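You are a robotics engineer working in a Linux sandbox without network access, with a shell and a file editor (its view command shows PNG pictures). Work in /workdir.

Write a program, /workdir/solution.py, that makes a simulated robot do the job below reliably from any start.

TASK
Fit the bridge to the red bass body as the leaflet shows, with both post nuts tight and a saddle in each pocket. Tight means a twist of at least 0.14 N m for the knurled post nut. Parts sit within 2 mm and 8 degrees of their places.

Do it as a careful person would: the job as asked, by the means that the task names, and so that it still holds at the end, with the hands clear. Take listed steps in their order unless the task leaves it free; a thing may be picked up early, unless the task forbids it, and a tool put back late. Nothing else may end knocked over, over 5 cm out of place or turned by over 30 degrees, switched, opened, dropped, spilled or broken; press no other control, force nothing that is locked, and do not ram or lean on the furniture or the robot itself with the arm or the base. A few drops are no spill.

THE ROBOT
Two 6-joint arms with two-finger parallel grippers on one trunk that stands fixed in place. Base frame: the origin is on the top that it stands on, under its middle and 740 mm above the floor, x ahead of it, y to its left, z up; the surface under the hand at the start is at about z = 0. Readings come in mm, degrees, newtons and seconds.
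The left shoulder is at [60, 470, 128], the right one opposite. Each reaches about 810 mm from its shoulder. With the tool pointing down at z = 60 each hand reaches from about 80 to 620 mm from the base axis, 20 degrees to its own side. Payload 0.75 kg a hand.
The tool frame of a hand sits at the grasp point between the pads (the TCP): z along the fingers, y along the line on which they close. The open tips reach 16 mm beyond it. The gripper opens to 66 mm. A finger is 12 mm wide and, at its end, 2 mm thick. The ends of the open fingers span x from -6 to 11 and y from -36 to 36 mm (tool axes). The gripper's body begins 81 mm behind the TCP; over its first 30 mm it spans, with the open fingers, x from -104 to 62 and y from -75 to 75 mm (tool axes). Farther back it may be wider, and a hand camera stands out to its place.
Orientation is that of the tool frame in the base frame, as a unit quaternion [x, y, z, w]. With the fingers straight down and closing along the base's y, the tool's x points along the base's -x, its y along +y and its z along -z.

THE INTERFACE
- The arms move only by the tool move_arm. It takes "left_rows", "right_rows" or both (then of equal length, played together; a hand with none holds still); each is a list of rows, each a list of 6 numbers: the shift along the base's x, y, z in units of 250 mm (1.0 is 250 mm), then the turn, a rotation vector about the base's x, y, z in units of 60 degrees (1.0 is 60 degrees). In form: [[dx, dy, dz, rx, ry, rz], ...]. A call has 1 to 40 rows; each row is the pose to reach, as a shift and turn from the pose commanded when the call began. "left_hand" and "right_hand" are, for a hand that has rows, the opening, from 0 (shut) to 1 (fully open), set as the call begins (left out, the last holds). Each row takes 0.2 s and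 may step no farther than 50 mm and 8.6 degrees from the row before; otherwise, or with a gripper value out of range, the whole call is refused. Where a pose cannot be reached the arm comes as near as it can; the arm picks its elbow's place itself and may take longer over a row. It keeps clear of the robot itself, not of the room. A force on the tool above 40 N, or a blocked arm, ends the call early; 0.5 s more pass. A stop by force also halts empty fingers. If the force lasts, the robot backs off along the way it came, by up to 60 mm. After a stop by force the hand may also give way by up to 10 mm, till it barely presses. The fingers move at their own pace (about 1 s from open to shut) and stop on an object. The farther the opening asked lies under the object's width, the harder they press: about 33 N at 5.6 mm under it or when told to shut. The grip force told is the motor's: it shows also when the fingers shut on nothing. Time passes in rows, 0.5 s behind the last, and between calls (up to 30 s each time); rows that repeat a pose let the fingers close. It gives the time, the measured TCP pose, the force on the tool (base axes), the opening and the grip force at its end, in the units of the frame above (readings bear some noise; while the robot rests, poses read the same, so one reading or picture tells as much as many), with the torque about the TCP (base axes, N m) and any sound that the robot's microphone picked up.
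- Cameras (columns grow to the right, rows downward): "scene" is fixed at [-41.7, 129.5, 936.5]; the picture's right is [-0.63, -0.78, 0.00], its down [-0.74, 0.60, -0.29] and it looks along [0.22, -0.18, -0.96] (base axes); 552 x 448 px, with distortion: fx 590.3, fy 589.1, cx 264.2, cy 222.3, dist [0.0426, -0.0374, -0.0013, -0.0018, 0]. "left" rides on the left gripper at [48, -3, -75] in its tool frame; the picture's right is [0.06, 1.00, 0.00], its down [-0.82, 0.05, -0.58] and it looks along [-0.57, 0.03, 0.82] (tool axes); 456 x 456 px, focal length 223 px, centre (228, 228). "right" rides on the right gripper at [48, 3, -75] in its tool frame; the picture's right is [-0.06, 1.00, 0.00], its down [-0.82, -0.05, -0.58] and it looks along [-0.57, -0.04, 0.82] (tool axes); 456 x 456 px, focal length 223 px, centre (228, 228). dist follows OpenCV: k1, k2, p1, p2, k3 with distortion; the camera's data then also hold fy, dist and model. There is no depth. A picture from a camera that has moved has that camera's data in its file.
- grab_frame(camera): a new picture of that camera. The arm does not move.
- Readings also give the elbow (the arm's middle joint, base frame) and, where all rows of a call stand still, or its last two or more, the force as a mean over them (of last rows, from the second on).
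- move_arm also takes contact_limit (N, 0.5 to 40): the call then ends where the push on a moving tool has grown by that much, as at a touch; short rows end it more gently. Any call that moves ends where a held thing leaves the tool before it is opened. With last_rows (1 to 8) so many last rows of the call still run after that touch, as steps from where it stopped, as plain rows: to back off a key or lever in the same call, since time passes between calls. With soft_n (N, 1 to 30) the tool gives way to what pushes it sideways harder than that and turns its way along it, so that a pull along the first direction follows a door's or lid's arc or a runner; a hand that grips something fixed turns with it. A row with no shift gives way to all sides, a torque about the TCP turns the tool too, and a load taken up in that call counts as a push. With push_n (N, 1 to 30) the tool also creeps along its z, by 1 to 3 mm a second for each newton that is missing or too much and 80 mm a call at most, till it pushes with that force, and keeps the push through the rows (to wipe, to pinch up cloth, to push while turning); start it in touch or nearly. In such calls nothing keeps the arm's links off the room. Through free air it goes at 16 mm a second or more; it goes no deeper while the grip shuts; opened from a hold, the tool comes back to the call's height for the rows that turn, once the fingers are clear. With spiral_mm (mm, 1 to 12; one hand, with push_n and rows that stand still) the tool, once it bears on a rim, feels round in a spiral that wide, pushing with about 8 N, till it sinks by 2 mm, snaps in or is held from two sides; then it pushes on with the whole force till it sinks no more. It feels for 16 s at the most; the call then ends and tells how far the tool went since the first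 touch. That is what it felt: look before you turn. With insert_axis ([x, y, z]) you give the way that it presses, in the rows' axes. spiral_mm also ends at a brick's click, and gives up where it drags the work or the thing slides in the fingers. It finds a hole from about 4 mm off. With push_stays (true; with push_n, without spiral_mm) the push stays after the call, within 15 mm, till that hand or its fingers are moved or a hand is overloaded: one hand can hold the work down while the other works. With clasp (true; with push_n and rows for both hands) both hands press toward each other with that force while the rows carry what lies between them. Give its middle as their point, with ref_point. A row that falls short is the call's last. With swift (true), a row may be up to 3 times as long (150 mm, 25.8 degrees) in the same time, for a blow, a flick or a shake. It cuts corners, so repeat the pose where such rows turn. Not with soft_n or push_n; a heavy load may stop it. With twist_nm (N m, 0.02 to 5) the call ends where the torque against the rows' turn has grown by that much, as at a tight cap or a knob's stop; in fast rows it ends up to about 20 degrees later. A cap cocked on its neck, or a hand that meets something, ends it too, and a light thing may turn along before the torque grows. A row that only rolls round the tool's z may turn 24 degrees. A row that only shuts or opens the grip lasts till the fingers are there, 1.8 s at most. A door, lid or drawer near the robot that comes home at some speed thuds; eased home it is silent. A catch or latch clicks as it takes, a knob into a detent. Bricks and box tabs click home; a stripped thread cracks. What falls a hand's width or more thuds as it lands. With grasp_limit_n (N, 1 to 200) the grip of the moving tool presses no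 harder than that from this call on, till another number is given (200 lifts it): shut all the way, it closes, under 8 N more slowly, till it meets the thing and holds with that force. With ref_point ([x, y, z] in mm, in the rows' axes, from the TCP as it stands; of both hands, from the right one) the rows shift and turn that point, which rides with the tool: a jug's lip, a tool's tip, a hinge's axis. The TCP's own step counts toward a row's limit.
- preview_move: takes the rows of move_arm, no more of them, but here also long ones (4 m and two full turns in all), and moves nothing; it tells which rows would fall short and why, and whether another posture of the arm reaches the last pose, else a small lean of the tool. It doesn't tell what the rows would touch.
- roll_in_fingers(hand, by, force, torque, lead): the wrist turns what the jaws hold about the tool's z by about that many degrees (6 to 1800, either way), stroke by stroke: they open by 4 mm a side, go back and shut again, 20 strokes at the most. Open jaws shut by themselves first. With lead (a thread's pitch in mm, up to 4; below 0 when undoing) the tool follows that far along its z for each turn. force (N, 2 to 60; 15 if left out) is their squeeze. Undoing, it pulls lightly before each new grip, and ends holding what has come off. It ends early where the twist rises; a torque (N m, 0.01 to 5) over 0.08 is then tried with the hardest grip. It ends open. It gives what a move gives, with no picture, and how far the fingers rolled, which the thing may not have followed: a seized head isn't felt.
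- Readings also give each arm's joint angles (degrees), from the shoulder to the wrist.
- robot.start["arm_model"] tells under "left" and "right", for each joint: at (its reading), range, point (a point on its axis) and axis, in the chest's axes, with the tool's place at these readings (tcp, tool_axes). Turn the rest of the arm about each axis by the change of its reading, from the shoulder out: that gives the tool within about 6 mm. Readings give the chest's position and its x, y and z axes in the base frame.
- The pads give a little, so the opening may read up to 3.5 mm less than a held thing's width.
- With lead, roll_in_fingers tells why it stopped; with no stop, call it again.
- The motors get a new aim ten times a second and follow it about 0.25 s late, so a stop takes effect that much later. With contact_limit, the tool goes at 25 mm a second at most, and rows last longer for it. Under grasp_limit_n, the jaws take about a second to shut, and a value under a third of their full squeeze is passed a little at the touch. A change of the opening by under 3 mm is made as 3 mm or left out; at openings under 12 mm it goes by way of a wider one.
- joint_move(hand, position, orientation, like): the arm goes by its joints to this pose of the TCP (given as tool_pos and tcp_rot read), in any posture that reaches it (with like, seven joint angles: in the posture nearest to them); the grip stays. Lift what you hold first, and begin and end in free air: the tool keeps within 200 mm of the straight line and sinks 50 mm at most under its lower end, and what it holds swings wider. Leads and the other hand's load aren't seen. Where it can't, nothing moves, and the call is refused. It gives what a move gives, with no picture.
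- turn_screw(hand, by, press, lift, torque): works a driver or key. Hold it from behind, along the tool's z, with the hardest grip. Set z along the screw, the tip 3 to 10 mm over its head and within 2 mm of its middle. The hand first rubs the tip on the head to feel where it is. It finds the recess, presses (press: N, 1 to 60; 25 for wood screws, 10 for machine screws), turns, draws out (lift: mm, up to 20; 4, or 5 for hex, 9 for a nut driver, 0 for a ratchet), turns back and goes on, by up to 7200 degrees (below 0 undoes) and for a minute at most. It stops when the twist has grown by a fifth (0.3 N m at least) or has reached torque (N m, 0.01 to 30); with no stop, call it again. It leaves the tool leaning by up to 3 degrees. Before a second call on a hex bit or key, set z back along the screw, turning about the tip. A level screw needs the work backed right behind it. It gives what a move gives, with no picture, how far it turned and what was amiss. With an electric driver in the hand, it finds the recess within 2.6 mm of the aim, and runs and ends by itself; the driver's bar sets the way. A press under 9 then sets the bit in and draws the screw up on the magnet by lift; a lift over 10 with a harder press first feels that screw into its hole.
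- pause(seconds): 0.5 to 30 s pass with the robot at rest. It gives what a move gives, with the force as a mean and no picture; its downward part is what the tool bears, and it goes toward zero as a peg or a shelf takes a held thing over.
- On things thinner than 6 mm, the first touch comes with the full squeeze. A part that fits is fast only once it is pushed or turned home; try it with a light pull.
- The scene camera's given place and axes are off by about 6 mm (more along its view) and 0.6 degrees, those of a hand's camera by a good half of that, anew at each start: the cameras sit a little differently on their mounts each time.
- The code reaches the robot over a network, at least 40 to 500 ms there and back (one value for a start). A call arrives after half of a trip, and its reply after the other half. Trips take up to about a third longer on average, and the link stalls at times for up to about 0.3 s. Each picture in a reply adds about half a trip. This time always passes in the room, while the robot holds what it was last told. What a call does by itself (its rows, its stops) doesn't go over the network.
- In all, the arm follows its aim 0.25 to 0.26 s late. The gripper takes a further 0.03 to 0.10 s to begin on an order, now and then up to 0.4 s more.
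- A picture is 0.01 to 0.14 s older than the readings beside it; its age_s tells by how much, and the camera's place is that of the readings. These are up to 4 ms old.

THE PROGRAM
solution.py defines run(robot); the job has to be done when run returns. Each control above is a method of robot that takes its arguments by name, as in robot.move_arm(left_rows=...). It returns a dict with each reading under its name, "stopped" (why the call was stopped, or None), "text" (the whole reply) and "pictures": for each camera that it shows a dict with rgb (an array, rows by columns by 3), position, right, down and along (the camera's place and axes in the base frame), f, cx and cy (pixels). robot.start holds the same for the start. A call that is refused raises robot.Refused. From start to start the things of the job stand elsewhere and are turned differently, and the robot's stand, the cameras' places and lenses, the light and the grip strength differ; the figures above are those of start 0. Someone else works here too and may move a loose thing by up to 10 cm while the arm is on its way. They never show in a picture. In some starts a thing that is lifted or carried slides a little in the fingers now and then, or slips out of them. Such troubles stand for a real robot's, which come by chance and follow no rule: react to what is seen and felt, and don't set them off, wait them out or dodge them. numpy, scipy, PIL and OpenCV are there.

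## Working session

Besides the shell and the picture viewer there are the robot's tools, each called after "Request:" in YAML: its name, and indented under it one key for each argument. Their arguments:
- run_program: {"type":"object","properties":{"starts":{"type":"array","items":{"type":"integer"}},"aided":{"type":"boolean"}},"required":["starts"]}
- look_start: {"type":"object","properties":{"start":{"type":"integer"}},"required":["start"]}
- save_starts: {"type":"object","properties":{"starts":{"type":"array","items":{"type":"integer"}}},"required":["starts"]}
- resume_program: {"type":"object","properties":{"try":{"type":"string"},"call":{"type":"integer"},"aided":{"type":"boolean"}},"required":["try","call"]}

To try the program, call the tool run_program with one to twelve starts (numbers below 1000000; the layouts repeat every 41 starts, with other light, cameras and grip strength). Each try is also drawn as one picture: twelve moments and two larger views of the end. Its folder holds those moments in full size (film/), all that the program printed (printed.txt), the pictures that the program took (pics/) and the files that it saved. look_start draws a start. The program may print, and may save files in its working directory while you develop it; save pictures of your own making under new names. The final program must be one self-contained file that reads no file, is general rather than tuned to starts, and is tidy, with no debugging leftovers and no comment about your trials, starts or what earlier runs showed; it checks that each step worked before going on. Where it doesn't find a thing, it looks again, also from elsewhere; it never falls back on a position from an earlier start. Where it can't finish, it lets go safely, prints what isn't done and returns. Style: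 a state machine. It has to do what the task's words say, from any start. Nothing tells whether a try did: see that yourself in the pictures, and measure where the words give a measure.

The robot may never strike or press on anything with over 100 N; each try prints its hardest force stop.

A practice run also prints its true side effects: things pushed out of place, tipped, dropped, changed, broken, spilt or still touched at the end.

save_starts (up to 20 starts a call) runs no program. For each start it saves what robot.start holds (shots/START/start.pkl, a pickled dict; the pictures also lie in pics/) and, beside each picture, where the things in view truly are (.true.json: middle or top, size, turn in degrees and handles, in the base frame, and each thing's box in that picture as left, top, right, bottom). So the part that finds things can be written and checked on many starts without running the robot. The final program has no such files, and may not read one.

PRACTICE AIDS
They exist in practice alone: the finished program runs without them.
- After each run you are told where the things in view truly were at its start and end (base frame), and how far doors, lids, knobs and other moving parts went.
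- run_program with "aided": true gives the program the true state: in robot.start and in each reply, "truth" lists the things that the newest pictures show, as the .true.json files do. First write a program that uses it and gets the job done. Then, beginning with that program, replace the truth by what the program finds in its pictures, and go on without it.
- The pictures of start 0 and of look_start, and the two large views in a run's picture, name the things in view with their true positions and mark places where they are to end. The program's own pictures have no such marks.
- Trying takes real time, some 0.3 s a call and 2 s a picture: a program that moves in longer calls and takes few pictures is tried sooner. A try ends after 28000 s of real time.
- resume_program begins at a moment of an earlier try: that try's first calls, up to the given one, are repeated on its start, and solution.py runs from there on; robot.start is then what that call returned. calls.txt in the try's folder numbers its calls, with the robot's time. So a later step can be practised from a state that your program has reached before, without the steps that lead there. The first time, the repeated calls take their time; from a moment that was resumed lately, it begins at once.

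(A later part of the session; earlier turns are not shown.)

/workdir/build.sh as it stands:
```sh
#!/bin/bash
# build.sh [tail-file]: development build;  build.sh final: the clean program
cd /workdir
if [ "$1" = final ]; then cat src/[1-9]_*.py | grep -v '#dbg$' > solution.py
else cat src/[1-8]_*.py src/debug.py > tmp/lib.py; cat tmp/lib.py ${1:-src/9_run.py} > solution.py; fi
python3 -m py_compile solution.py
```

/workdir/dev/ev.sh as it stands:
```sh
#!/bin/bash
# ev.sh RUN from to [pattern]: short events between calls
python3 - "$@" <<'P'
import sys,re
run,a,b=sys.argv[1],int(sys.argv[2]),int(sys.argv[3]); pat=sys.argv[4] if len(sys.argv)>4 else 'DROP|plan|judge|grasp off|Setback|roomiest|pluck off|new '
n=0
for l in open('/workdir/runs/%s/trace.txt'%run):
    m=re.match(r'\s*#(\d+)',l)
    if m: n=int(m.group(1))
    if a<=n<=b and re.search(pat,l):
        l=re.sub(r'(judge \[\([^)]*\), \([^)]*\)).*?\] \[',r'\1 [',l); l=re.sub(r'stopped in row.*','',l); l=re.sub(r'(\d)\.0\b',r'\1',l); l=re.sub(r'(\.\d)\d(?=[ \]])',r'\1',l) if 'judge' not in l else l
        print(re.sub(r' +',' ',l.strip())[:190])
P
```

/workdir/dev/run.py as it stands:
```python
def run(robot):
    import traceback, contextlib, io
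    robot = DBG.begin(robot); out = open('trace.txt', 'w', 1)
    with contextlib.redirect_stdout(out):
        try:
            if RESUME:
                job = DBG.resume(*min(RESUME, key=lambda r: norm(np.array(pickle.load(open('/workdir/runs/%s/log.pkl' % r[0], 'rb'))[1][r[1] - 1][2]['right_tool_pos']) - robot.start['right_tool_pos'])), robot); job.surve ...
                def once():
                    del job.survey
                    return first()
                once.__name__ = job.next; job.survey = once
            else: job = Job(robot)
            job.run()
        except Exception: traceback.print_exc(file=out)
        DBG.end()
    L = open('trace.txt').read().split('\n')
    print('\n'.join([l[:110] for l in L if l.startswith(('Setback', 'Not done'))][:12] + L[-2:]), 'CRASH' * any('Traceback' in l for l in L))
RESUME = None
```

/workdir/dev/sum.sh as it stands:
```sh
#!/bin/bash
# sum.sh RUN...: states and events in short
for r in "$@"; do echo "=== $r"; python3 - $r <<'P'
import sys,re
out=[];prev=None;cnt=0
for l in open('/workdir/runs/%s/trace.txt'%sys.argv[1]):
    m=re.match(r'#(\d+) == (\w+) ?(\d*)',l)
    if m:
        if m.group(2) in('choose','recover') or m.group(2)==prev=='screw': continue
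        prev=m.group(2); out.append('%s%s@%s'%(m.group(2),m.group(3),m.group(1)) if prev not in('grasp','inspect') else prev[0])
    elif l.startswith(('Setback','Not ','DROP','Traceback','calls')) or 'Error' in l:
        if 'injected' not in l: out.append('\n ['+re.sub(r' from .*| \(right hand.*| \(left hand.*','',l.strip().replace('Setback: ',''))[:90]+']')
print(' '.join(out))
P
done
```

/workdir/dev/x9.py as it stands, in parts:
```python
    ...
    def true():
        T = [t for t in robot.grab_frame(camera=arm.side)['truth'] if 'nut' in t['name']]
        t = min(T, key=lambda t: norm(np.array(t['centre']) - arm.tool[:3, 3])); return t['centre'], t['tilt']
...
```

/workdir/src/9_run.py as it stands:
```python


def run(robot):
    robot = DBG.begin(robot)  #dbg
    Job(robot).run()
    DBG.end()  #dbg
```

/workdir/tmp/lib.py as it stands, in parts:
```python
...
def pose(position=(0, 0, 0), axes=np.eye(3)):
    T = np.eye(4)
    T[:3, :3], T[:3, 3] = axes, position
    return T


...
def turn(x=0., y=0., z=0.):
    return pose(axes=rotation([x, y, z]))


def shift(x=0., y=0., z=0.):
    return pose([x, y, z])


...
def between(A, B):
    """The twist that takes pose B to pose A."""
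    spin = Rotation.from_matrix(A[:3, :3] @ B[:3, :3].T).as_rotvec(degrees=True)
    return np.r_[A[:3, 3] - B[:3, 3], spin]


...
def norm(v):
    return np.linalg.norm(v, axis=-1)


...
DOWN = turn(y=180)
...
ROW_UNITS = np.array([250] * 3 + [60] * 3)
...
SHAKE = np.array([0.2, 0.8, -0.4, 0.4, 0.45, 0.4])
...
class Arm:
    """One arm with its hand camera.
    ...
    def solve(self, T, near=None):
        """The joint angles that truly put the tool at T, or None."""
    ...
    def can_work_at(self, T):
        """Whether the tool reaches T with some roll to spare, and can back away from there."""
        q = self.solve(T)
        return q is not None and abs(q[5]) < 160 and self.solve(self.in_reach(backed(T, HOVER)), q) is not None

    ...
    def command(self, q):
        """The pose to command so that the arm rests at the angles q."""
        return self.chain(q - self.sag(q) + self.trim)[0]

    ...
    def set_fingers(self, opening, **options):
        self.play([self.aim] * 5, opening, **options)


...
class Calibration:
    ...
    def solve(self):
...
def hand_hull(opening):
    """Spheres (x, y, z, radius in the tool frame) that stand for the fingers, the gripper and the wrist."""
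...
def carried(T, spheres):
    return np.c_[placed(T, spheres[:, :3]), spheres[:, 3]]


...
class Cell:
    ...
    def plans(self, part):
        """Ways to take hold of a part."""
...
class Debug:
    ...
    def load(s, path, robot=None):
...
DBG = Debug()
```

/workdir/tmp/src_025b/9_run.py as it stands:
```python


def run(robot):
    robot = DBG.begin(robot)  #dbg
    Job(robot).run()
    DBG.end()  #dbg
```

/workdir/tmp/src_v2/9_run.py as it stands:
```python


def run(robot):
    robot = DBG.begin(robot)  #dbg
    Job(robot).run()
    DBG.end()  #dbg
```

Request:
run_program:
  starts: [33]
  aided: true

```text
start 33: the program ran to its end; ended at 27 s after 84 calls; force stops 0; side effects: none; picture: runs/049_start33/film.png
truly, at the start (base frame, mm): bridge bar middle [401.0, 181.0, 5.0], turned 86.0 degrees; brass saddle middle [391.0, 130.0, 8.0], turned -119.0 degrees; brass saddle middle [212.0, 82.0, 8.0], turned -153.0 degrees; brass saddle middle [56.0, 63.0, 8.0], turned -2.0 degrees; brass saddle middle [214.0, 181.0, 8.0], turned 83.0 degrees; knurled post nut middle [364.0, 81.0, 5.0], turned -76.0 degrees; knurled post nut middle [309.0, 127.0, 5.0], turned -22.0 degrees; red bass body middle [333.0, -174.0, 32.0], turned -90.0 degrees; wound coil middle [378.0, 310.0, 6.0], turned -93.0 degrees; bridge leaflet middle [601.0, -63.0, 133.0], turned -90.0 degrees; wound coil middle [318.0, 310.0, 6.0], turned -88.0 degrees; pole piece middle [251.0, 293.0, 19.0], turned 90.0 degrees; pole piece middle [251.0, 327.0, 19.0], turned 90.0 degrees; pole piece middle [251.0, 259.0, 19.0], turned 90.0 degrees; pole piece middle [251.0, 361.0, 19.0], turned 90.0 degrees; pole piece middle [215.0, 293.0, 19.0], turned 90.0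 degrees
truly, at the end (base frame, mm): bridge bar middle [401.0, 181.0, 5.0], turned 86.0 degrees; brass saddle middle [391.0, 130.0, 8.0], turned -119.0 degrees; brass saddle middle [212.0, 82.0, 8.0], turned -153.0 degrees; brass saddle middle [56.0, 63.0, 8.0], turned -2.0 degrees; brass saddle middle [214.0, 181.0, 8.0], turned 83.0 degrees; knurled post nut middle [364.0, 81.0, 5.0], turned -76.0 degrees; knurled post nut middle [309.0, 127.0, 5.0], turned -22.0 degrees; red bass body middle [333.0, -174.0, 32.0], turned -90.0 degrees; wound coil middle [378.0, 310.0, 6.0], turned -93.0 degrees; bridge leaflet middle [601.0, -63.0, 133.0], turned -90.0 degrees; wound coil middle [318.0, 310.0, 6.0], turned -88.0 degrees; pole piece middle [251.0, 293.0, 19.0], turned 90.0 degrees; pole piece middle [251.0, 327.0, 19.0], turned 90.0 degrees; pole piece middle [251.0, 259.0, 19.0], turned 90.0 degrees; pole piece middle [251.0, 361.0, 19.0], turned 90.0 degrees; pole piece middle [215.0, 293.0, 19.0], turned 90.0 degrees
[401.0, 181.0, 5.0], 'size': [28.0, 126.0, 10.0], 'yaw': 86.0, 'tilt': 0, 'foot_top_z': [0.0, 10.0]}, {'name': 'brass saddle', 'centre': [391.0, 130.0, 8.0], 'size': [12.0, 14.0, 15.0], 'yaw': -119.0, 'tilt': 0, 'foot_top_z': [0.0, 15.0]}, {'name': 'brass saddle', 'centre': [212.0, 82.0, 8.0], 'size': [12.0, 14.0, 15.0], 'yaw': -153.0, 'tilt': 0, 'foot_top_z': [0.0, 15.0]}, {'name': 'brass saddle', 'centre': [56.0, 63.0, 8.0], 'size': [12.0, 14.0, 15.0], 'yaw': -2.0, 'tilt': 0, 'foot_top_z': [0.0, 15.0]}, {'name': 'brass saddle', 'centre': [214.0, 181.0, 8.0], 'size': [12.0, 14.0, 15.0], 'yaw': 83.0, 'tilt': 0, 'foot_top_z': [0.0, 15.0]}, {'name': 'knurled post nut', 'centre': [364.0, 81.0, 5.0], 'size': [18.0, 18.0, 9.0], 'yaw': -76.0, 'tilt':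 0, 'foot_top_z': [0.0, 9.0]}, {'name': 'knurled post nut', 'centre': [309.0, 127.0, 5.0], 'size': [18.0, 18.0, 9.0], 'yaw': -22.0, 'tilt': 0, 'foot_top_z': [0.0, 9.0]}, {'name': 'red bass body', 'centre': [333.0, -174.0, 32.0], 'size': [439.0, 307.0, 65.0], 'yaw': -90.0, 'tilt': 0, 'foot_top_z': [0.0, 65.0]}, {'name': 'wound coil', 'centre': [378.0, 310.0, 6.0], 'size': [95.0, 19.0, 12.0], 'yaw': -93.0, 'tilt': 0, 'foot_top_z': [0.0, 12.0]}, {'name': 'bridge leaflet', 'centre': [601.0, -63.0, 133.0], 'size': [420.0, 193.0, 265.0], 'yaw': -90.0, 'tilt': 0, 'foot_top_z': [0.0, 265.0]}, {'name': 'wound coil', 'centre': [318.0, 310.0, 6.0], 'size': [95.0, 19.0, 12.0], 'yaw': -88.0, 'tilt': 0, 'foot_top_z': [0.0, 12.0]}, {'name': 'pole piece', 'centre': [251.0, 293.0, 19.0], 'size': [10.0, 10.0, 22.0], 'yaw': 90.0, 'tilt': 0, 'foot_top_z': [8.0, 30.0]}, {'name': 'pole piece', 'centre': [251.0, 327.0, 19.0], 'size': [10.0, 10.0, 22.0], 'yaw': 90.0, 'tilt': 0, 'foot_top_z': [8.0, 30.0]}, {'name': 'pole piece', 'centre': [251.0, 259.0, 19.0], 'size': [10.0, 10.0, 22.0], 'yaw': 90.0, 'tilt': 0, 'foot_top_z': [8.0, 30.0]}, {'name': 'pole piece', 'centre': [251.0, 361.0, 19.0], 'size': [10.0, 10.0, 22.0], 'yaw': 90.0, 'tilt': 0, 'foot_top_z': [8.0, 30.0]}, {'name': 'pole piece', 'centre': [215.0, 293.0, 19.0], 'size': [10.0, 10.0, 22.0], 'yaw': 90.0, 'tilt': 0, 'foot_top_z': [8.0, 30.0]}], 'pictures': {}}) left hand would fall short: row 2 (row 2: the arm would meet the robot's body; short by 98.0 mm and 0.0 degrees; no clear posture reaches the last pose from here) left hand would fall short: row 2 (row 2: the arm would meet the robot's body; short by 84.0 mm and 0.0 degrees; no clear posture reaches the last pose from here)
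```

```bash
cd /workdir && cat > /tmp/pr.py <<'P'
import pickle,re
exec(open('tmp/lib.py').read())
out=pickle.load(open('runs/049_start33/probe.pkl','rb'))
H=hand_hull(66)
for side,b,z,yaw,lean,o in out:
    t=o['text'].split('\n')[0]
    m=re.findall(r'row (\d): (.*?); short by ([\d.]+) mm and ([\d.]+)',t)
    sg=1 if side=='left' else -1
    d=np.array([np.cos(np.radians(b)), sg*np.sin(np.radians(b)),0])
    if len(m)==1 and m[0][0]=='2' and 'body' in m[0][1]:
        r=20+float(m[0][2]); T=shift(*d*r+[0,0,z])@turn(z=yaw)@turn(y=lean)@DOWN
        S=carried(T,H); g=norm(S[:,:2])-S[:,3]; low=S[:,2]<60
        i=g.argmin(); 
        print(side[0],b,z,yaw,lean,'r',r,'hull min r %.0f at'%g[i],H[i],'z %.0f'%S[i,2],'| low %.0f'%(g[low].min() if low.any() else 0))
    else: print(side[0],b,z,yaw,lean,t[:150])
P
python3 /tmp/pr.py
```

```text
l 20 12 -90 0 r 111.0 hull min r 29 at [-37.6 -75.  -81.    0. ] z 93 | low 51
l 20 12 -90 25 r 118.0 hull min r 36 at [ -4.4 -75.  -81.    0. ] z 84 | low 43
l 20 12 -90 -25 r 104.0 hull min r 23 at [-70.8 -75.  -81.    0. ] z 115 | low 52
l 20 12 -45 0 r 113.0 hull min r 31 at [  62.  -75. -111.    0.] z 123 | low 54
l 20 12 -45 25 r 101.0 hull min r 27 at [ 62. -75. -81.   0.] z 112 | low 53
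l 20 12 -45 -25 r 125.0 hull min r 39 at [ 28.8 -75.  -81.    0. ] z 73 | low 44
l 20 12 0 0 r 91.0 hull min r 19 at [ 55.   0. -85.  25.] z 97 | low 67
l 20 12 0 25 r 63.0 hull min r 25 at [ 55.   0. -85.  25.] z 112 | low 46
l 20 12 0 -25 r 117.0 hull min r -3 at [   0.    0. -200.   50.] z 193 | low 20
l 20 12 45 0 r 80.0 hull min r 11 at [  62.    37.5 -111.     0. ] z 123 | low 54
l 20 12 45 25 r 67.0 hull min r 30 at [ 55.   0. -85.  25.] z 112 | low 47
l 20 12 45 -25 r 112.0 hull min r 0 at [   0.    0. -200.   50.] z 193 | low 15
l 20 12 90 0 r 111.0 hull min r 31 at [ 28.8  75.  -81.    0. ] z 93 | low 51
l 20 12 90 25 r 102.0 hull min r 25 at [ 62.  75. -81.   0.] z 112 | low 51
l 20 12 90 -25 r 118.0 hull min r 36 at [  -4.4   75.  -111.     0. ] z 114 | low 42
l 20 12 135 0 left hand would fall short: row 1, 2 (row 1: joint 6 at its end (1 is at the shoulder); short by 61.0 mm and 23.0 degrees; no clear posture reaches th
l 20 12 135 25 left hand would fall short: row 1, 2 (row 1: joint 6 at its end (1 is at the shoulder); short by 68.0 mm and 25.0 degrees; no clear posture reaches th
l 20 12 135 -25 left hand would fall short: row 1, 2 (row 1: joint 6 at its end (1 is at the shoulder); short by 56.0 mm and 21.0 degrees; no clear posture reaches th
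l 20 60 -90 0 r 90.0 hull min r 12 at [ -37.6  -75.  -111.     0. ] z 171 | low 51
l 20 60 0 0 r 66.0 hull min r -1 at [ 55.   0. -85.  25.] z 145 | low 52
l 20 60 90 0 left hand would fall short: row 2 (row 2: joint 6 at its end (1 is at the shoulder); short by 74.0 mm and 1.0 degrees; no clear posture reaches the la
l 20 160 -90 0 r 55.0 hull min r 5 at [-14.36 -50.54 -20.1    0.  ] z 180 | low 0
l 20 160 0 0 r 33.0 hull min r -17 at [   0.    0. -200.   50.] z 360 | low 0
l 20 160 90 0 left hand would fall short: row 2 (row 2: joint 6 at its end (1 is at the shoulder); short by 76.0 mm and 0.0 degrees; no clear posture reaches the la
l 50 12 -90 0 r 95.0 hull min r 14 at [-70.8 -75.  -81.    0. ] z 93 | low 54
l 50 12 -90 25 r 122.0 hull min r 6 at [-70.8 -75.  -81.    0. ] z 55 | low 6
l 50 12 -90 -25 r 76.0 hull min r 11 at [-104.   -37.5  -81.     0. ] z 129 | low 52
l 50 12 -45 0 r 112.0 hull min r 37 at [ -4.4 -75.  -81.    0. ] z 93 | low 56
l 50 12 -45 25 r 111.0 hull min r 36 at [ 28.8 -75.  -81.    0. ] z 98 | low 48
l 50 12 -45 -25 r 111.0 hull min r 36 at [ -70.8  -75.  -111.     0. ] z 143 | low 54
l 50 12 0 0 r 105.0 hull min r 8 at [  62.  -75. -111.    0.] z 123 | low 54
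l 50 12 0 25 r 89.0 hull min r 36 at [ 62. -75. -81.   0.] z 112 | low 54
l 50 12 0 -25 r 131.0 hull min r 26 at [ 62. -75. -81.   0.] z 59 | low 26
l 50 12 45 0 r 93.0 hull min r 14 at [ 55.   0. -85.  25.] z 97 | low 80
l 50 12 45 25 r 52.0 hull min r 13 at [ 55.   0. -85.  25.] z 112 | low 47
l 50 12 45 -25 r 127.0 hull min r -7 at [   0.    0. -200.   50.] z 193 | low 38
l 50 12 90 0 left hand would fall short: row 2 (row 2: joint 6 at its end (1 is at the shoulder); short by 105.0 mm and 1.0 degrees; no clear posture reaches the l
l 50 12 90 25 left hand would fall short: row 2 (row 2: joint 6 at its end (1 is at the shoulder); short by 75.0 mm and 1.0 degrees; no clear posture reaches the la
l 50 12 90 -25 left hand would fall short: row 2 (row 2: joint 6 at its end (1 is at the shoulder); short by 125.0 mm and 1.0 degrees; no clear posture reaches the l
l 50 12 135 0 left hand would fall short: row 1, 2 (row 1: joint 6 at its end (1 is at the shoulder); short by 65.0 mm and 25.0 degrees; no clear posture reaches th
l 50 12 135 25 left hand would fall short: row 1, 2 (row 1: joint 6 at its end (1 is at the shoulder); short by 75.0 mm and 28.0 degrees; no clear posture reaches th
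l 50 12 135 -25 left hand would fall short: row 1, 2 (row 1: joint 6 at its end (1 is at the shoulder); short by 58.0 mm and 22.0 degrees; no clear posture reaches th
l 50 60 -90 0 r 71.0 hull min r 18 at [-70.8 -37.5 -81.    0. ] z 141 | low 49
l 50 60 0 0 r 86.0 hull min r 11 at [ 62. -75. -81.   0.] z 141 | low 51
l 50 60 90 0 left hand would fall short: row 2 (row 2: joint 6 at its end (1 is at the shoulder); short by 105.0 mm and 1.0 degrees; no clear posture reaches the l
l 50 160 -90 0 r 55.0 hull min r 5 at [   0.    0. -150.   50.] z 310 | low 0
l 50 160 0 0 r 37.0 hull min r -13 at [   0.    0. -200.   50.] z 360 | low 0
l 50 160 90 0 left hand would fall short: row 2 (row 2: joint 6 at its end (1 is at the shoulder); short by 111.0 mm and 0.0 degrees; no clear posture reaches the l
l 80 12 -90 0 r 128.0 hull min r 27 at [-104.   -37.5  -81.     0. ] z 93 | low 108
l 80 12 -90 25 r 187.0 hull min r 43 at [-104.   -37.5 -111.     0. ] z 69 | low 56
l 80 12 -90 -25 r 70.0 hull min r 15 at [-104.    0.  -81.    0.] z 129 | low 64
l 80 12 -45 0 r 112.0 hull min r 18 at [-70.8 -75.  -81.    0. ] z 93 | low 57
l 80 12 -45 25 r 130.0 hull min r 32 at [-37.6 -75.  -81.    0. ] z 70 | low 39
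l 80 12 -45 -25 r 95.0 hull min r 6 at [-104.  -75.  -81.    0.] z 129 | low 55
l 80 12 0 0 r 114.0 hull min r 38 at [ 28.8 -75.  -81.    0. ] z 93 | low 56
l 80 12 0 25 r 109.0 hull min r 32 at [ 62. -75. -81.   0.] z 112 | low 53
l 80 12 0 -25 r 114.0 hull min r 38 at [ -37.6  -75.  -111.     0. ] z 128 | low 49
l 80 12 45 0 r 90.0 hull min r 18 at [  62.   -37.5 -111.     0. ] z 123 | low 55
l 80 12 45 25 r 77.0 hull min r 41 at [ 55.   0. -85.  25.] z 112 | low 50
l 80 12 45 -25 r 122.0 hull min r 6 at [  62.  -75. -111.    0.] z 86 | low 11
l 80 12 90 0 left hand would fall short: row 1, 2 (row 1: joint 6 at its end (1 is at the shoulder); short by 21.0 mm and 4.0 degrees; no clear posture reaches the
l 80 12 90 25 left hand would fall short: row 1, 2 (row 1: the arm would meet the robot's body; short by 46.0 mm and 10.0 degrees; no clear posture reaches the last
l 80 12 90 -25 left hand would fall short: row 1, 2 (row 1: joint 6 at its end (1 is at the shoulder); short by 25.0 mm and 6.0 degrees; no clear posture reaches the
l 80 12 135 0 left hand would fall short: row 1, 2 (row 1: joint 6 at its end (1 is at the shoulder); short by 108.0 mm and 34.0 degrees; no clear posture reaches t
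l 80 12 135 25 left hand would fall short: row 1, 2 (row 1: joint 6 at its end (1 is at the shoulder); short by 121.0 mm and 38.0 degrees; no clear posture reaches t
l 80 12 135 -25 left hand would fall short: row 1, 2 (row 1: joint 6 at its end (1 is at the shoulder); short by 95.0 mm and 31.0 degrees; no clear posture reaches th
l 80 60 -90 0 r 105.0 hull min r 18 at [-104.    0.  -81.    0.] z 141 | low 99
l 80 60 0 0 r 93.0 hull min r 21 at [ 28.8 -75.  -81.    0. ] z 141 | low 52
l 80 60 90 0 left hand would fall short: row 1, 2 (row 1: joint 6 at its end (1 is at the shoulder); short by 21.0 mm and 5.0 degrees; no clear posture reaches the
l 80 160 -90 0 r 47.0 hull min r -3 at [   0.    0. -150.   50.] z 310 | low 0
l 80 160 0 0 r 61.0 hull min r 8 at [  3.5 -63.3 -49.1   0. ] z 209 | low 0
l 80 160 90 0 left hand would fall short: row 1, 2 (row 1: joint 6 at its end (1 is at the shoulder); short by 19.0 mm and 5.0 degrees; no clear posture reaches the
r 50 12 -90 0 right hand would fall short: row 2 (row 2: joint 6 at its end (1 is at the shoulder); short by 105.0 mm and 1.0 degrees; no clear posture reaches the 
r 50 12 -45 0 r 93.0 hull min r 14 at [ 55.   0. -85.  25.] z 97 | low 80
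r 50 12 0 0 r 108.0 hull min r 11 at [  62.   75. -111.    0.] z 123 | low 57
r 50 12 45 0 r 112.0 hull min r 37 at [ -4.4  75.  -81.    0. ] z 93 | low 56
r 50 12 90 0 r 102.0 hull min r 12 at [-70.8  75.  -81.    0. ] z 93 | low 59
r 50 12 135 0 r 128.0 hull min r 26 at [-104.    0.  -81.    0.] z 93 | low 111
r 50 60 -90 0 right hand would fall short: row 2 (row 2: joint 6 at its end (1 is at the shoulder); short by 106.0 mm and 1.0 degrees; no clear posture reaches the 
r 50 60 0 0 r 86.0 hull min r 11 at [ 62.  75. -81.   0.] z 141 | low 51
r 50 60 90 0 r 76.0 hull min r 17 at [-70.8  37.5 -81.    0. ] z 141 | low 53
r 50 160 -90 0 right hand would fall short: row 2 (row 2: joint 6 at its end (1 is at the shoulder); short by 107.0 mm and 1.0 degrees; no clear posture reaches the 
r 50 160 0 0 r 35.0 hull min r -15 at [   0.    0. -150.   50.] z 310 | low 0
r 50 160 90 0 r 57.0 hull min r 6 at [-37.6  37.5 -81.    0. ] z 241 | low 0
```

```bash
cd /workdir && cat > dev/probe.py <<'P'
def run(robot):
    arms = {s: Arm(robot, s) for s in ('left', 'right')}
    arm = arms['left']
    def pv(poses, **k):
        rows = [(between(T, arm.commanded) / ROW_UNITS).tolist() for T in poses]
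        try: o = robot.preview_move(left_rows=rows, **k)
        except Exception as e: return 'EXC ' + str(e)
        return o
    def test(tag, **k):
        for b, yaw, lean in ((50, 0, 25), (50, 0, 0), (50, -45, 0), (50, 0, 40), (50, 30, 25)):
            d = np.array([np.cos(np.radians(b)), np.sin(np.radians(b)), 0]); R = turn(z=yaw) @ turn(y=lean) @ DOWN
            o = pv([shift(*d * 230 + [0, 0, 12]) @ R, shift(*d * 20 + [0, 0, 12]) @ R], **k)
            print(tag, b, yaw, lean, (o if isinstance(o, str) else o['text'])[34:110])
    test('open')
    test('arg', left_hand=0.4)
    arm.set_fingers(28)
    test('28')
    o = pv([arms['right'].tool]); print([k for k in o], o['text'])
    o = pv([shift(x, 50, 12) @ DOWN for x in range(200, 0, -15)]); print(o['text'])
    o = pv([shift(x, 50, 12) @ DOWN for x in (200, 150, 40, 150)]); print(o['text'])
    o = pv([shift(x, 50, 12) @ DOWN for x in (200, 150)]); print(o['text'])
P
./build.sh dev/probe.py
```

```text
(no output)
```

Request:
run_program:
  starts: [33]
  aided: true

```text
start 33: the program ran to its end; ended at 8 s after 20 calls; force stops 0; side effects: none; picture: runs/050_start33/film.png
truly, at the start (base frame, mm): bridge bar middle [401.0, 181.0, 5.0], turned 86.0 degrees; brass saddle middle [391.0, 130.0, 8.0], turned -119.0 degrees; brass saddle middle [212.0, 82.0, 8.0], turned -153.0 degrees; brass saddle middle [56.0, 63.0, 8.0], turned -2.0 degrees; brass saddle middle [214.0, 181.0, 8.0], turned 83.0 degrees; knurled post nut middle [364.0, 81.0, 5.0], turned -76.0 degrees; knurled post nut middle [309.0, 127.0, 5.0], turned -22.0 degrees; red bass body middle [333.0, -174.0, 32.0], turned -90.0 degrees; wound coil middle [378.0, 310.0, 6.0], turned -93.0 degrees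; bridge leaflet middle [601.0, -63.0, 133.0], turned -90.0 degrees; wound coil middle [318.0, 310.0, 6.0], turned -88.0 degrees; pole piece middle [251.0, 293.0, 19.0], turned 90.0 degrees; pole piece middle [251.0, 327.0, 19.0], turned 90.0 degrees; pole piece middle [251.0, 259.0, 19.0], turned 90.0 degrees; pole piece middle [251.0, 361.0, 19.0], turned 90.0 degrees; pole piece middle [215.0, 293.0, 19.0], turned 90.0 degrees
truly, at the end (base frame, mm): bridge bar middle [401.0, 181.0, 5.0], turned 86.0 degrees; brass saddle middle [391.0, 130.0, 8.0], turned -119.0 degrees; brass saddle middle [212.0, 82.0, 8.0], turned -153.0 degrees; brass saddle middle [56.0, 63.0, 8.0], turned -2.0 degrees; brass saddle middle [214.0, 181.0, 8.0], turned 83.0 degrees; knurled post nut middle [364.0, 81.0, 5.0], turned -76.0 degrees; knurled post nut middle [309.0, 127.0, 5.0], turned -22.0 degrees; red bass body middle [333.0, -174.0, 32.0], turned -90.0 degrees; wound coil middle [378.0, 310.0, 6.0], turned -93.0 degrees; bridge leaflet middle [601.0, -63.0, 133.0], turned -90.0 degrees; wound coil middle [318.0, 310.0, 6.0], turned -88.0 degrees; pole piece middle [251.0, 293.0, 19.0], turned 90.0 degrees; pole piece middle [251.0, 327.0, 19.0], turned 90.0 degrees; pole piece middle [251.0, 259.0, 19.0], turned 90.0 degrees; pole piece middle [251.0, 361.0, 19.0], turned 90.0 degrees; pole piece middle [215.0, 293.0, 19.0], turned 90.0 degrees
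open 50 0 25 (row 2: the arm would meet the robot's body; short by 69.0 mm and 0.0 degree
open 50 0 0 (row 2: the arm would meet the robot's body; short by 85.0 mm and 0.0 degree
open 50 -45 0 (row 2: the arm would meet the robot's body; short by 92.0 mm and 0.0 degree
open 50 0 40 (row 2: the arm would meet the robot's body; short by 64.0 mm and 0.0 degree
open 50 30 25 (row 2: the arm would meet the robot's body; short by 44.0 mm and 0.0 degree
arg 50 0 25 (row 2: the arm would meet the robot's body; short by 69.0 mm and 0.0 degree
arg 50 0 0 (row 2: the arm would meet the robot's body; short by 85.0 mm and 0.0 degree
arg 50 -45 0 (row 2: the arm would meet the robot's body; short by 92.0 mm and 0.0 degree
arg 50 0 40 (row 2: the arm would meet the robot's body; short by 64.0 mm and 0.0 degree
arg 50 30 25 (row 2: the arm would meet the robot's body; short by 44.0 mm and 0.0 degree
28 50 0 25 (row 2: the arm would meet the robot's body; short by 60.0 mm and 0.0 degree
28 50 0 0 (row 2: the arm would meet the robot's body; short by 74.0 mm and 0.0 degree
28 50 -45 0 (row 2: the arm would meet the robot's body; short by 89.0 mm and 0.0 degree
28 50 0 40 (row 2: the arm would meet the robot's body; short by 55.0 mm and 0.0 degree
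28 50 30 25 (row 2: the arm would meet the robot's body; short by 46.0 mm and 0.0 degree
['stopped', 'text', 'left hand would fall short', 'truth', 'pictures'] left hand would fall short: row 1 (row 1: the arm is stretched; short by 86.0 mm and 0.0 degrees; no clear posture reaches the last pose from here; it does with the tool turned by [-21.0, -21.0, 1.0] degrees about the base axes)
left hand would fall short: row 10, 11, 12, 13, 14 (row 10: the arm would meet the robot's body; short by 7.0 mm and 0.0 degrees; no clear posture reaches the last pose from here)
left hand would fall short: row 3 (row 3: the arm would meet the robot's body; short by 32.0 mm and 0.0 degrees; another posture of the arm reaches the last pose)
every row is in reach
```

```bash
cd /workdir && python3 - <<'P'
import pickle,numpy as np
s,log,_=pickle.load(open('runs/048_start33/log.pkl','rb'))
prev=None
for n in list(range(466,484))+[499,500,501,502,503]:
    name,a,o=log[n-1]
    if name!='move_arm': continue
    rows=np.array(a['left_rows'])
    print(n,len(rows),o['clock'],round(o['clock']-(prev or 0),1),np.round(rows[-1]*([250]*3+[60]*3),1),o['left_tool_pos'],[ (k[:22],str(v)[:100]) for k,v in o.items() if 'reach' in k], a.get('left_hand'))
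    prev=o['clock']
P
```

```text
Traceback (most recent call last):
  File "<stdin>", line 7, in <module>
KeyError: 'left_rows'
```

```bash
cd /workdir && python3 - <<'P'
import pickle,numpy as np
s,log,_=pickle.load(open('runs/048_start33/log.pkl','rb'))
prev=None
for n in list(range(467,484))+[499,500,501,502,503]:
    name,a,o=log[n-1]
    if name!='move_arm' or 'left_rows' not in a: continue
    rows=np.array(a['left_rows'])
    print(n,len(rows),round(o['clock']-(prev or 0),1),np.round(rows[-1]*([250]*3+[60]*3),1),o['left_tool_pos'],[ (k[:22],str(v)[:90]) for k,v in o.items() if 'reach' in k], a.get('left_hand'))
    prev=o['clock']
P
```

```text
467 31 1612.0 [-259.8 -348.  -235.7   -3.5   27.    -0.4] [72.5, 52.1, 51.7] [] 0.42424242424242425
469 25 3.0 [-10.9  -0.1 -24.5   0.1  -0.1  -2.2] [60.3, 50.7, 30.6] [('left hand out of reach', "row 7 (row 7: the arm would meet the robot's body; short by 6.0 mm and 1.0 degrees)")] None
471 29 1.5 [ -4.6   0.8 -14.7   0.3   0.1   0.4] [59.9, 51.3, 29.8] [('left hand out of reach', "row 1 (row 1: the arm would meet the robot's body; short by 10.0 mm and 1.0 degrees)")] None
472 28 1.0 [-1.4  0.7 -6.4  0.2 -0.   0.1] [59.8, 51.3, 29.7] [('left hand out of reach', "row 1 (row 1: the arm would meet the robot's body; short by 8.0 mm and 1.0 degrees)")] None
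473 28 1.0 [-1.3  0.8 -6.3  0.1 -0.   0.1] [59.7, 51.2, 29.7] [('left hand out of reach', "row 1 (row 1: the arm would meet the robot's body; short by 8.0 mm and 1.0 degrees)")] None
474 28 1.0 [-1.2  1.  -6.3  0.1 -0.1  0.1] [59.7, 51.1, 29.2] [('left hand out of reach', "row 1 (row 1: the arm would meet the robot's body; short by 7.0 mm and 1.0 degrees)")] None
475 28 1.0 [-1.2  1.1 -6.1  0.1 -0.1  0.1] [59.7, 51.1, 29.1] [('left hand out of reach', "row 1 (row 1: the arm would meet the robot's body; short by 9.0 mm and 1.0 degrees)")] None
476 28 1.0 [-1.2  1.2 -6.   0.1 -0.1  0.1] [59.6, 51.1, 29.0] [('left hand out of reach', "row 1 (row 1: the arm would meet the robot's body; short by 8.0 mm and 1.0 degrees)")] None
477 28 1.0 [-1.1  1.3 -5.9  0.1 -0.1  0.1] [59.6, 51.1, 28.9] [('left hand out of reach', "row 1 (row 1: the arm would meet the robot's body; short by 9.0 mm and 1.0 degrees)")] None
478 28 1.1 [-1.1  1.4 -5.9  0.1 -0.1  0.1] [59.6, 51.1, 28.8] [('left hand out of reach', "row 1 (row 1: the arm would meet the robot's body; short by 8.0 mm and 1.0 degrees)")] None
480 28 6.9 [4.3 0.1 6.  0.  0.  0.1] [63.1, 54.3, 29.0] [] None
481 29 1.6 [ -5.6   1.8 -13.5  -0.3  -0.4   0. ] [59.0, 52.7, 23.0] [('left hand out of reach', "row 3 (row 3: the arm would meet the robot's body; short by 5.0 mm and 1.0 degrees)")] None
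482 27 1.0 [-1.   0.8 -3.8  0.2 -0.1  0.1] [58.7, 52.9, 22.5] [('left hand out of reach', "row 1 (row 1: the arm would meet the robot's body; short by 10.0 mm and 1.0 degrees)")] None
483 27 1.1 [-0.9  0.8 -3.6  0.2 -0.1  0. ] [58.4, 52.8, 22.5] [('left hand out of reach', "row 1 (row 1: the arm would meet the robot's body; short by 10.0 mm and 1.0 degrees)")] None
500 5 19.0 [-0. -0. -0. -0.  0.  0.] [58.3, 53.0, 26.6] [] 0.42424242424242425
501 8 1.2 [ 12.7 -16.9  39.2  -0.1   2.1   0.1] [57.5, 52.7, 29.8] [('left hand out of reach', "row 2 (row 2: the arm would meet the robot's body; short by 5.0 mm and 0.0 degrees)")] None
502 40 2.6 [  29.3    3.4  -13.1  -70.3  -13.5 -157. ] [57.6, 51.7, 30.3] [('left hand out of reach', "row 1 (row 1: the arm would meet the robot's body; short by 27.0 mm and 1.0 degrees)")] 1.0
503 12 1.4 [0. 0. 0. 0. 0. 0.] [57.5, 51.4, 28.5] [] 1.0
```

```bash
cd /workdir && ./build.sh dev/run.py && cat > /tmp/t.py <<'P'
exec(open('tmp/lib.py').read())
exec(open('src/6_job.py').read()) if 'Job' not in globals() else None
DBG.quiet=True
j=DBG.load('runs/048_start33/ck/468_grasp.pkl')
a=j.left; T=j.part.pose@j.plan.grip; q=a.solve(T)
print(q, between(a.command(q),T))
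for s in (1.2,1.8,-1.2,-1.8): print(s, between(a.command(q+s*SHAKE),a.command(q)))
for T in (shift(300,100,15)@DOWN, shift(60,-150,15)@DOWN):
  q=a.solve(T); print(between(a.command(q+1.8*SHAKE),a.command(q)))
for p in sorted(j.plans(j.part),key=lambda p:p.cost)[:14]: print(round(p.cost,1),round(p.gap,1),p.arm.side,between(j.part.pose@p.grip,DOWN),p.arm.can_work_at(j.part.pose@p.grip))
P
python3 /tmp/t.py
```

```text
[ 79.92  24.32 102.3   26.63  59.07  62.86] [ -1.66 -14.33   3.81  -3.23  -2.44   0.8 ]
1.2 [-3.53 -0.01 -4.12  1.04  0.71  0.28]
1.8 [-5.3   0.01 -6.17  1.57  1.07  0.42]
-1.2 [ 3.52  0.07  4.13 -1.04 -0.72 -0.28]
-1.8 [ 5.28  0.13  6.2  -1.55 -1.09 -0.42]
[-4.8  -1.61 -8.22  0.95  1.37  0.74]Traceback (most recent call last):
  File "/tmp/t.py", line 9, in <module>
    q=a.solve(T); print(between(a.command(q+1.8*SHAKE),a.command(q)))
                                          ~^~~~~~~~~~
TypeError: unsupported operand type(s) for +: 'NoneType' and 'float'
```

```bash
cd /workdir && ls shots | wc -l && python3 - <<'P'
import json,glob,re,math
for d in sorted(glob.glob('shots/*'),key=lambda d:int(d.split('/')[1])):
    seen={}
    for f in glob.glob(d+'/**/*.true.json',recursive=True):
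        J=json.load(open(f)); J=J if isinstance(J,list) else J.get('things',J.get('truth'))
        for t in J:
            if t['name'] in('brass saddle','knurled post nut','bridge bar','red bass body'):
                c=t.get('centre') or t.get('middle')
                if math.hypot(*c[:2])<(150 if t['name']!='bridge bar' else 200): seen[tuple(c)]=(t['name'][-6:],c[:2],round(math.hypot(*c[:2])),t['yaw'])
    if seen: print(d,list(seen.values()))
P
grep -h " plan " runs/04[58]_*/trace.txt | awk '$5>22' | cut -c1-80 | head -30; grep -h " plan " runs/04[58]_*/trace.txt | wc -l
```

```text
40
shots/0 [('saddle', [113.0, 44.0], 121, -169.0)]
shots/2 [('saddle', [83.0, -50.0], 97, -129.0), ('saddle', [125.0, 69.0], 143, -162.0)]
shots/3 [('st nut', [103.0, -78.0], 129, -93.0)]
shots/5 [('ge bar', [125.0, 24.0], 127, -75.0)]
shots/6 [('saddle', [114.0, -94.0], 148, 86.0)]
shots/7 [('st nut', [87.0, -6.0], 87, 36.0)]
shots/9 [('ge bar', [73.0, 153.0], 170, -46.0)]
shots/19 [('saddle', [100.0, 10.0], 100, -46.0)]
shots/22 [('st nut', [107.0, -18.0], 109, 138.0)]
shots/23 [('saddle', [24.0, 95.0], 98, -175.0), ('saddle', [74.0, 43.0], 86, 112.0)]
shots/30 [('st nut', [143.0, 12.0], 144, -152.0)]
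shots/32 [('saddle', [69.0, 72.0], 100, 21.0)]
shots/33 [('saddle', [56.0, 63.0], 84, -2.0)]
shots/34 [('saddle', [113.0, -63.0], 129, -165.0)]
shots/36 [('st nut', [44.0, -120.0], 128, -53.0)]
shots/37 [('saddle', [74.0, 121.0], 142, -158.0)]
shots/38 [('saddle', [108.0, -9.0], 108, -66.0)]
#384 plan saddle right 28.4 False [  33.31 -194.35   18.37    0.     25.      0.
#373 plan nut right 57.0 False [ 222.02 -174.72   18.36  -22.83  -35.47  -62.73]
#375 plan nut right 56.8 False [ 222.56 -176.45   18.16  -22.83  -35.47  -62.73]
#691 plan saddle right 22.2 False [ 362.   -170.04   53.37  -21.77   35.9    59.
#700 plan saddle right 23.4 False [ 361.74 -170.05   53.99  -21.98   35.82   60.
#41 plan bar right 24.5 False [471.32 -16.12  17.94   0.46 -11.99   4.35]
#54 plan bar right 95.6 True [ 355.6   -74.14   16.76    0.      0.   -166.78]
#57 plan bar right 91.7 True [ 355.89  -74.26   17.01    0.      0.   -166.79]
#84 plan bar right 97.7 True [ 355.8   -74.13   17.1     0.      0.   -166.75]
#87 plan bar right 95.9 True [361.82 -72.84  17.04   0.    -0.    13.28]
#89 plan bar right 95.5 True [361.6  -72.95  16.9   -0.    -0.    13.24]
#121 plan bar right 100.3 True [ 355.91  -74.23   17.1     0.      0.   -166.76]
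#124 plan bar right 98.1 False [ 359.58  -73.29   18.72  -26.1    -3.05 -164.77]
#126 plan bar right 96.3 False [ 361.42  -72.91   19.18  -36.15   -4.2  -163.06]
#38 plan bar right 22.3 False [430.72 -64.68  17.22   0.17  12.    -1.63]
618
```

```bash
cd /workdir && dev/sum.sh 048_start20 048_start26; dev/ev.sh 048_start20 38 160 'plan|measure|grasp off|Setback|judge|stopped|new |rummage|spot' | cut -c1-150 | head -50; grep -n "stopped in" runs/048_start26/trace.txt | cut -c1-200; for r in runs/048_*; do echo $r $(grep -h " tight " $r/trace.txt | sed 's/.*\] \[\([^]]*\)\] \([0-9.]*\).*/\1|\2/' | awk -F'|' '{a[NR]=$0; n[NR]=split($1,x," ")} END{for(i=1;i<=NR;i++) if(i==NR||n[i+1]<=n[i]) printf "[%s] ", a[i]}'); done; grep -l "Not sure" runs/048_*/trace.txt
```

```text
=== 048_start20
survey@0 approach0@38 
 [the bar is not as it was] retrace0@43 examine0@47 approach0@54 g 
 [the fingers do not get round the bar] examine0@77 approach0@84 g 
 [the fingers do not get round the bar] examine0@114 approach0@121 g set_down0@134 approach0@140 g fit_bar0@150 i approach1@164 g set_down1@175 approach1@181 g start_nut1@192 screw1@209 tighten1@258 approach2@287 g set_down2@301 approach2@308 g start_nut2@318 
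 [the right arm: stopped in row 3] set_down2@327 approach2@333 g start_nut2@342 screw2@356 tighten2@402 approach3@430 g fit_saddle3@441 i approach4@451 g set_down4@464 approach4@470 g fit_saddle4@482 i approach5@493 g set_down5@504 approach5@511 g fit_saddle5@523 i approach6@533 g set_down6@547 approach6@553 g fit_saddle6@564 i review@575 finish6@577 
 [calls 578 real s 1745 cpu 72]
=== 048_start26
survey@0 approach0@28 g fit_bar0@38 i approach1@52 g start_nut1@61 screw1@82 tighten1@99 screw1@138 tighten1@172 approach2@202 g set_down2@219 approach2@225 g start_nut2@235 screw2@252 tighten2@295 approach3@328 g fit_saddle3@339 i approach4@350 g fit_saddle4@361 i approach5@372 g fit_saddle5@383 i approach6@393 g set_down6@403 approach6@409 g fit_saddle6@419 i review@429 finish6@433 
 [calls 434 real s 1241 cpu 37]
#38 plan bar right 7.8 True [439.9 -54.6 17.7 0. 0. 13. ]
#41 measure bar 36 0.1 0.1 [436.3 -55.3 -0.0 -0.0 0.0 13.5] ('TRUE', [430, 3, 5], 133, 0)
Setback: the bar is not as it was
#47 rummage bar 41 0.2 [377.8 -71.7 0.0 -0.0 -0.0 12.6]
#47 rummage bar 60 0.3 [391.0 -66.2 0.1 0.0 -0. 13.2]
#47 rummage bar 49 0.2 [407.6 -62.3 0.1 -0.0 0.0 13.2]
#47 rummage bar 106 0.9 [358.7 -73.8 -0.2 0.2 0.1 13.3]
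#54 judge [(0.96, 0, 0, 4), (0.96, 0, 0, 4) [358.52 -73.44 -0.94 0.16 0.08 13.22] ('TRUE', [358, -77, 5], -77, 0)
#54 plan bar right 95.6 True [ 355.6 -74.1 16.7 0. 0. -166.7]
#57 measure bar 242 0.9 0.9 [358.8 -73.5 -0.6 0.3 0.1 13.2] ('TRUE', [358, -77, 5], -77, 0)
#57 plan bar right 91.7 True [ 355.8 -74.2 17.0 0. 0. -166.7]
#59 measure bar 233 0.9 0.9 [358.8 -73.7 -0.5 0.3 0.1 13.3]
#65 measure bar 215 0.8 0.8 [358.9 -73.6 -0.6 0.2 0.2 13.1]
#65 grasp off [ 0.2 8.4 9.3 -1.1 -1.1 0.9]
#71 measure bar 209 0.8 0.8 [358.6 -73.8 -0.6 0.2 0.2 13.2 ]
#71 grasp off [-1.4 6.4 9.5 -1.0 -1.1 0.2]
#75 measure bar 224 0.9 0.9 [359.0 -73.5 -0.5 0.3 0.1 13.2]
#75 grasp off [-2.1 4.0 9.8 -0.7 -1.1 -0.0]
Setback: the fingers do not get round the bar
#84 judge [(0.93, 0, 0, 4), (0.93, 0, 0, 4) [358.71 -73.4 -0.59 0.5 0.07 13.25] ('TRUE', [358, -77, 5], -77, 0)
#84 plan bar right 97.7 True [ 355.8 -74.1 17.1 0. 0. -166.7]
#87 measure bar 230 0.9 0.9 [358.8 -73.4 -0.6 0.5 0.1 13.2] ('TRUE', [358, -77, 5], -77, 0)
#87 plan bar right 95.9 True [361.8 -72.8 17.0 0. -0. 13.2]
#89 measure bar 246 0.9 0.9 [358.6 -73.5 -0.8 0.5 -0.1 13.2] ('TRUE', [358, -77, 5], -77, 0)
#89 plan bar right 95.5 True [361.6 -72.9 16.9 -0. -0. 13.2]
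#91 measure bar 244 0.9 0.9 [358.5 -73.7 -0.6 0.4 -0.2 13.2]
#100 measure bar 234 0.9 0.9 [358.8 -73.9 -0.5 0.2 -0.2 13.1]
#100 grasp off [-1.7 -4.5 2.1 0.4 0.2 0.8]
#105 measure bar 239 0.9 0.9 [358.5 -73.6 -0.6 0.4 -0.1 13.1]
#105 grasp off [-0.7 -2.0 3.9 0.2 0.1 -0.0]
#112 measure bar 237 0.9 0.9 [358.4 -73.5 -0.6 0.3 -0.1 13.2]
#112 grasp off [ 1.7 -1.4 3.9 0.4 0.4 0.2]
Setback: the fingers do not get round the bar
#121 judge [(0.97, 0, 0, 4), (0.97, 0, 0, 4) [358.83 -73.54 -0.6 0.02 -0.08 13.24] ('TRUE', [358, -77, 5], -77, 0)
#121 plan bar right 100.3 True [ 355.9 -74.2 17.1 0. 0. -166.7]
#124 measure bar 235 0.9 0.9 [358.7 -73.4 -0.5 0.2 0.1 13.3] ('TRUE', [358, -77, 5], -77, 0)
#124 plan bar right 98.1 False [ 359.5 -73.2 18.7 -26.1 -3.0 -164.7]
#126 measure bar 239 0.9 0.9 [358.9 -73.4 -0.4 0.2 0.1 13.2] ('TRUE', [358, -77, 5], -77, 0)
#126 plan bar right 96.3 False [ 361.4 -72.9 19.1 -36.1 -4.2 -163.0]
#128 measure bar 220 0.8 0.8 [359.1 -73.4 -0.7 0.4 0.2 13.1]
#131 measure bar 211 0.8 0.8 [359.3 -73.3 -0.4 0.4 0.2 13.2 ]
#131 grasp off [-0.5 -1.3 0.2 -0.0 0. -0.0]
#134 spot 1.4 [260. -40. 0.]
#140 plan bar right 1.1 True [263.1 -39.9 17.7 0. 0. -0.0]
#142 measure bar 238 0.9 0.9 [259.3 -40.4 -1.2 0.1 -0.1 0.0] ('TRUE', [259, -43, 5], -90, 0)
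#142 plan bar right 0 True [262.3 -40.4 16.4 -0. 0. 0.0]
#144 measure bar 246 0.9 0.9 [259.4 -40.3 -0.9 0.1 -0.2 0. ]
#147 measure bar 240 0.9 0.9 [259.4 -40.2 -1.1 -0.0 -0.3 -0. ]
#147 grasp off [-0.5 -1.1 0.6 -0.0 0.1 -0.0]
93:   #98 move_arm {'twist_nm': 0.1} stopped: stopped in row 25 (right hand): the force on the tool passed its limit at 40 N (the readings are from after the stop); the commanded pose is now the measu
123:   #171 move_arm {'twist_nm': 0.1} stopped: stopped in row 23 (right hand): the torque grew by the amount asked; the commanded pose is now the measured one | 
212:   #294 move_arm {'twist_nm': 0.1} stopped: stopped in row 18 (right hand): the torque grew by the amount asked; the commanded pose is now the measured one | 
runs/048_start19 [0.18 0.19|0.2] [#353 tight route 4.0 20]
runs/048_start20 [0.21|0.1] [0.3|0.0]
runs/048_start22 [0.27|0.0] [0.21|0.1]
runs/048_start25 [0.13 0.14 0.17 0.15 0.14 0.15 0.23|0.1] [0.24|0.1]
runs/048_start26 [0.05 0.2 |0.0] [0.2|0.0]
runs/048_start27 [0.24|0.1] [0.16 0.19 0.28|0.1]
runs/048_start29 [0.21|0.1] [#400 tight route 0.5 18.5]
runs/048_start30 [0.18 0.16 0.18|0.1] [0.27|0.0]
runs/048_start31 [#57 tight route 0.2 16.9] [0.24|0.0] [0.04 0.25|0.0]
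runs/048_start32 [0.22|0.1] [0.23|0.0]
runs/048_start33 [0.05 0.21|0.0] [#516 tight route 8.3 20] [#518 tight route 6.7 -17.2] [#529 tight route 22.8 20] [#532 tight route 3.9 20]
runs/048_start35 [0.2|0.1] [0.24|0.1]
```

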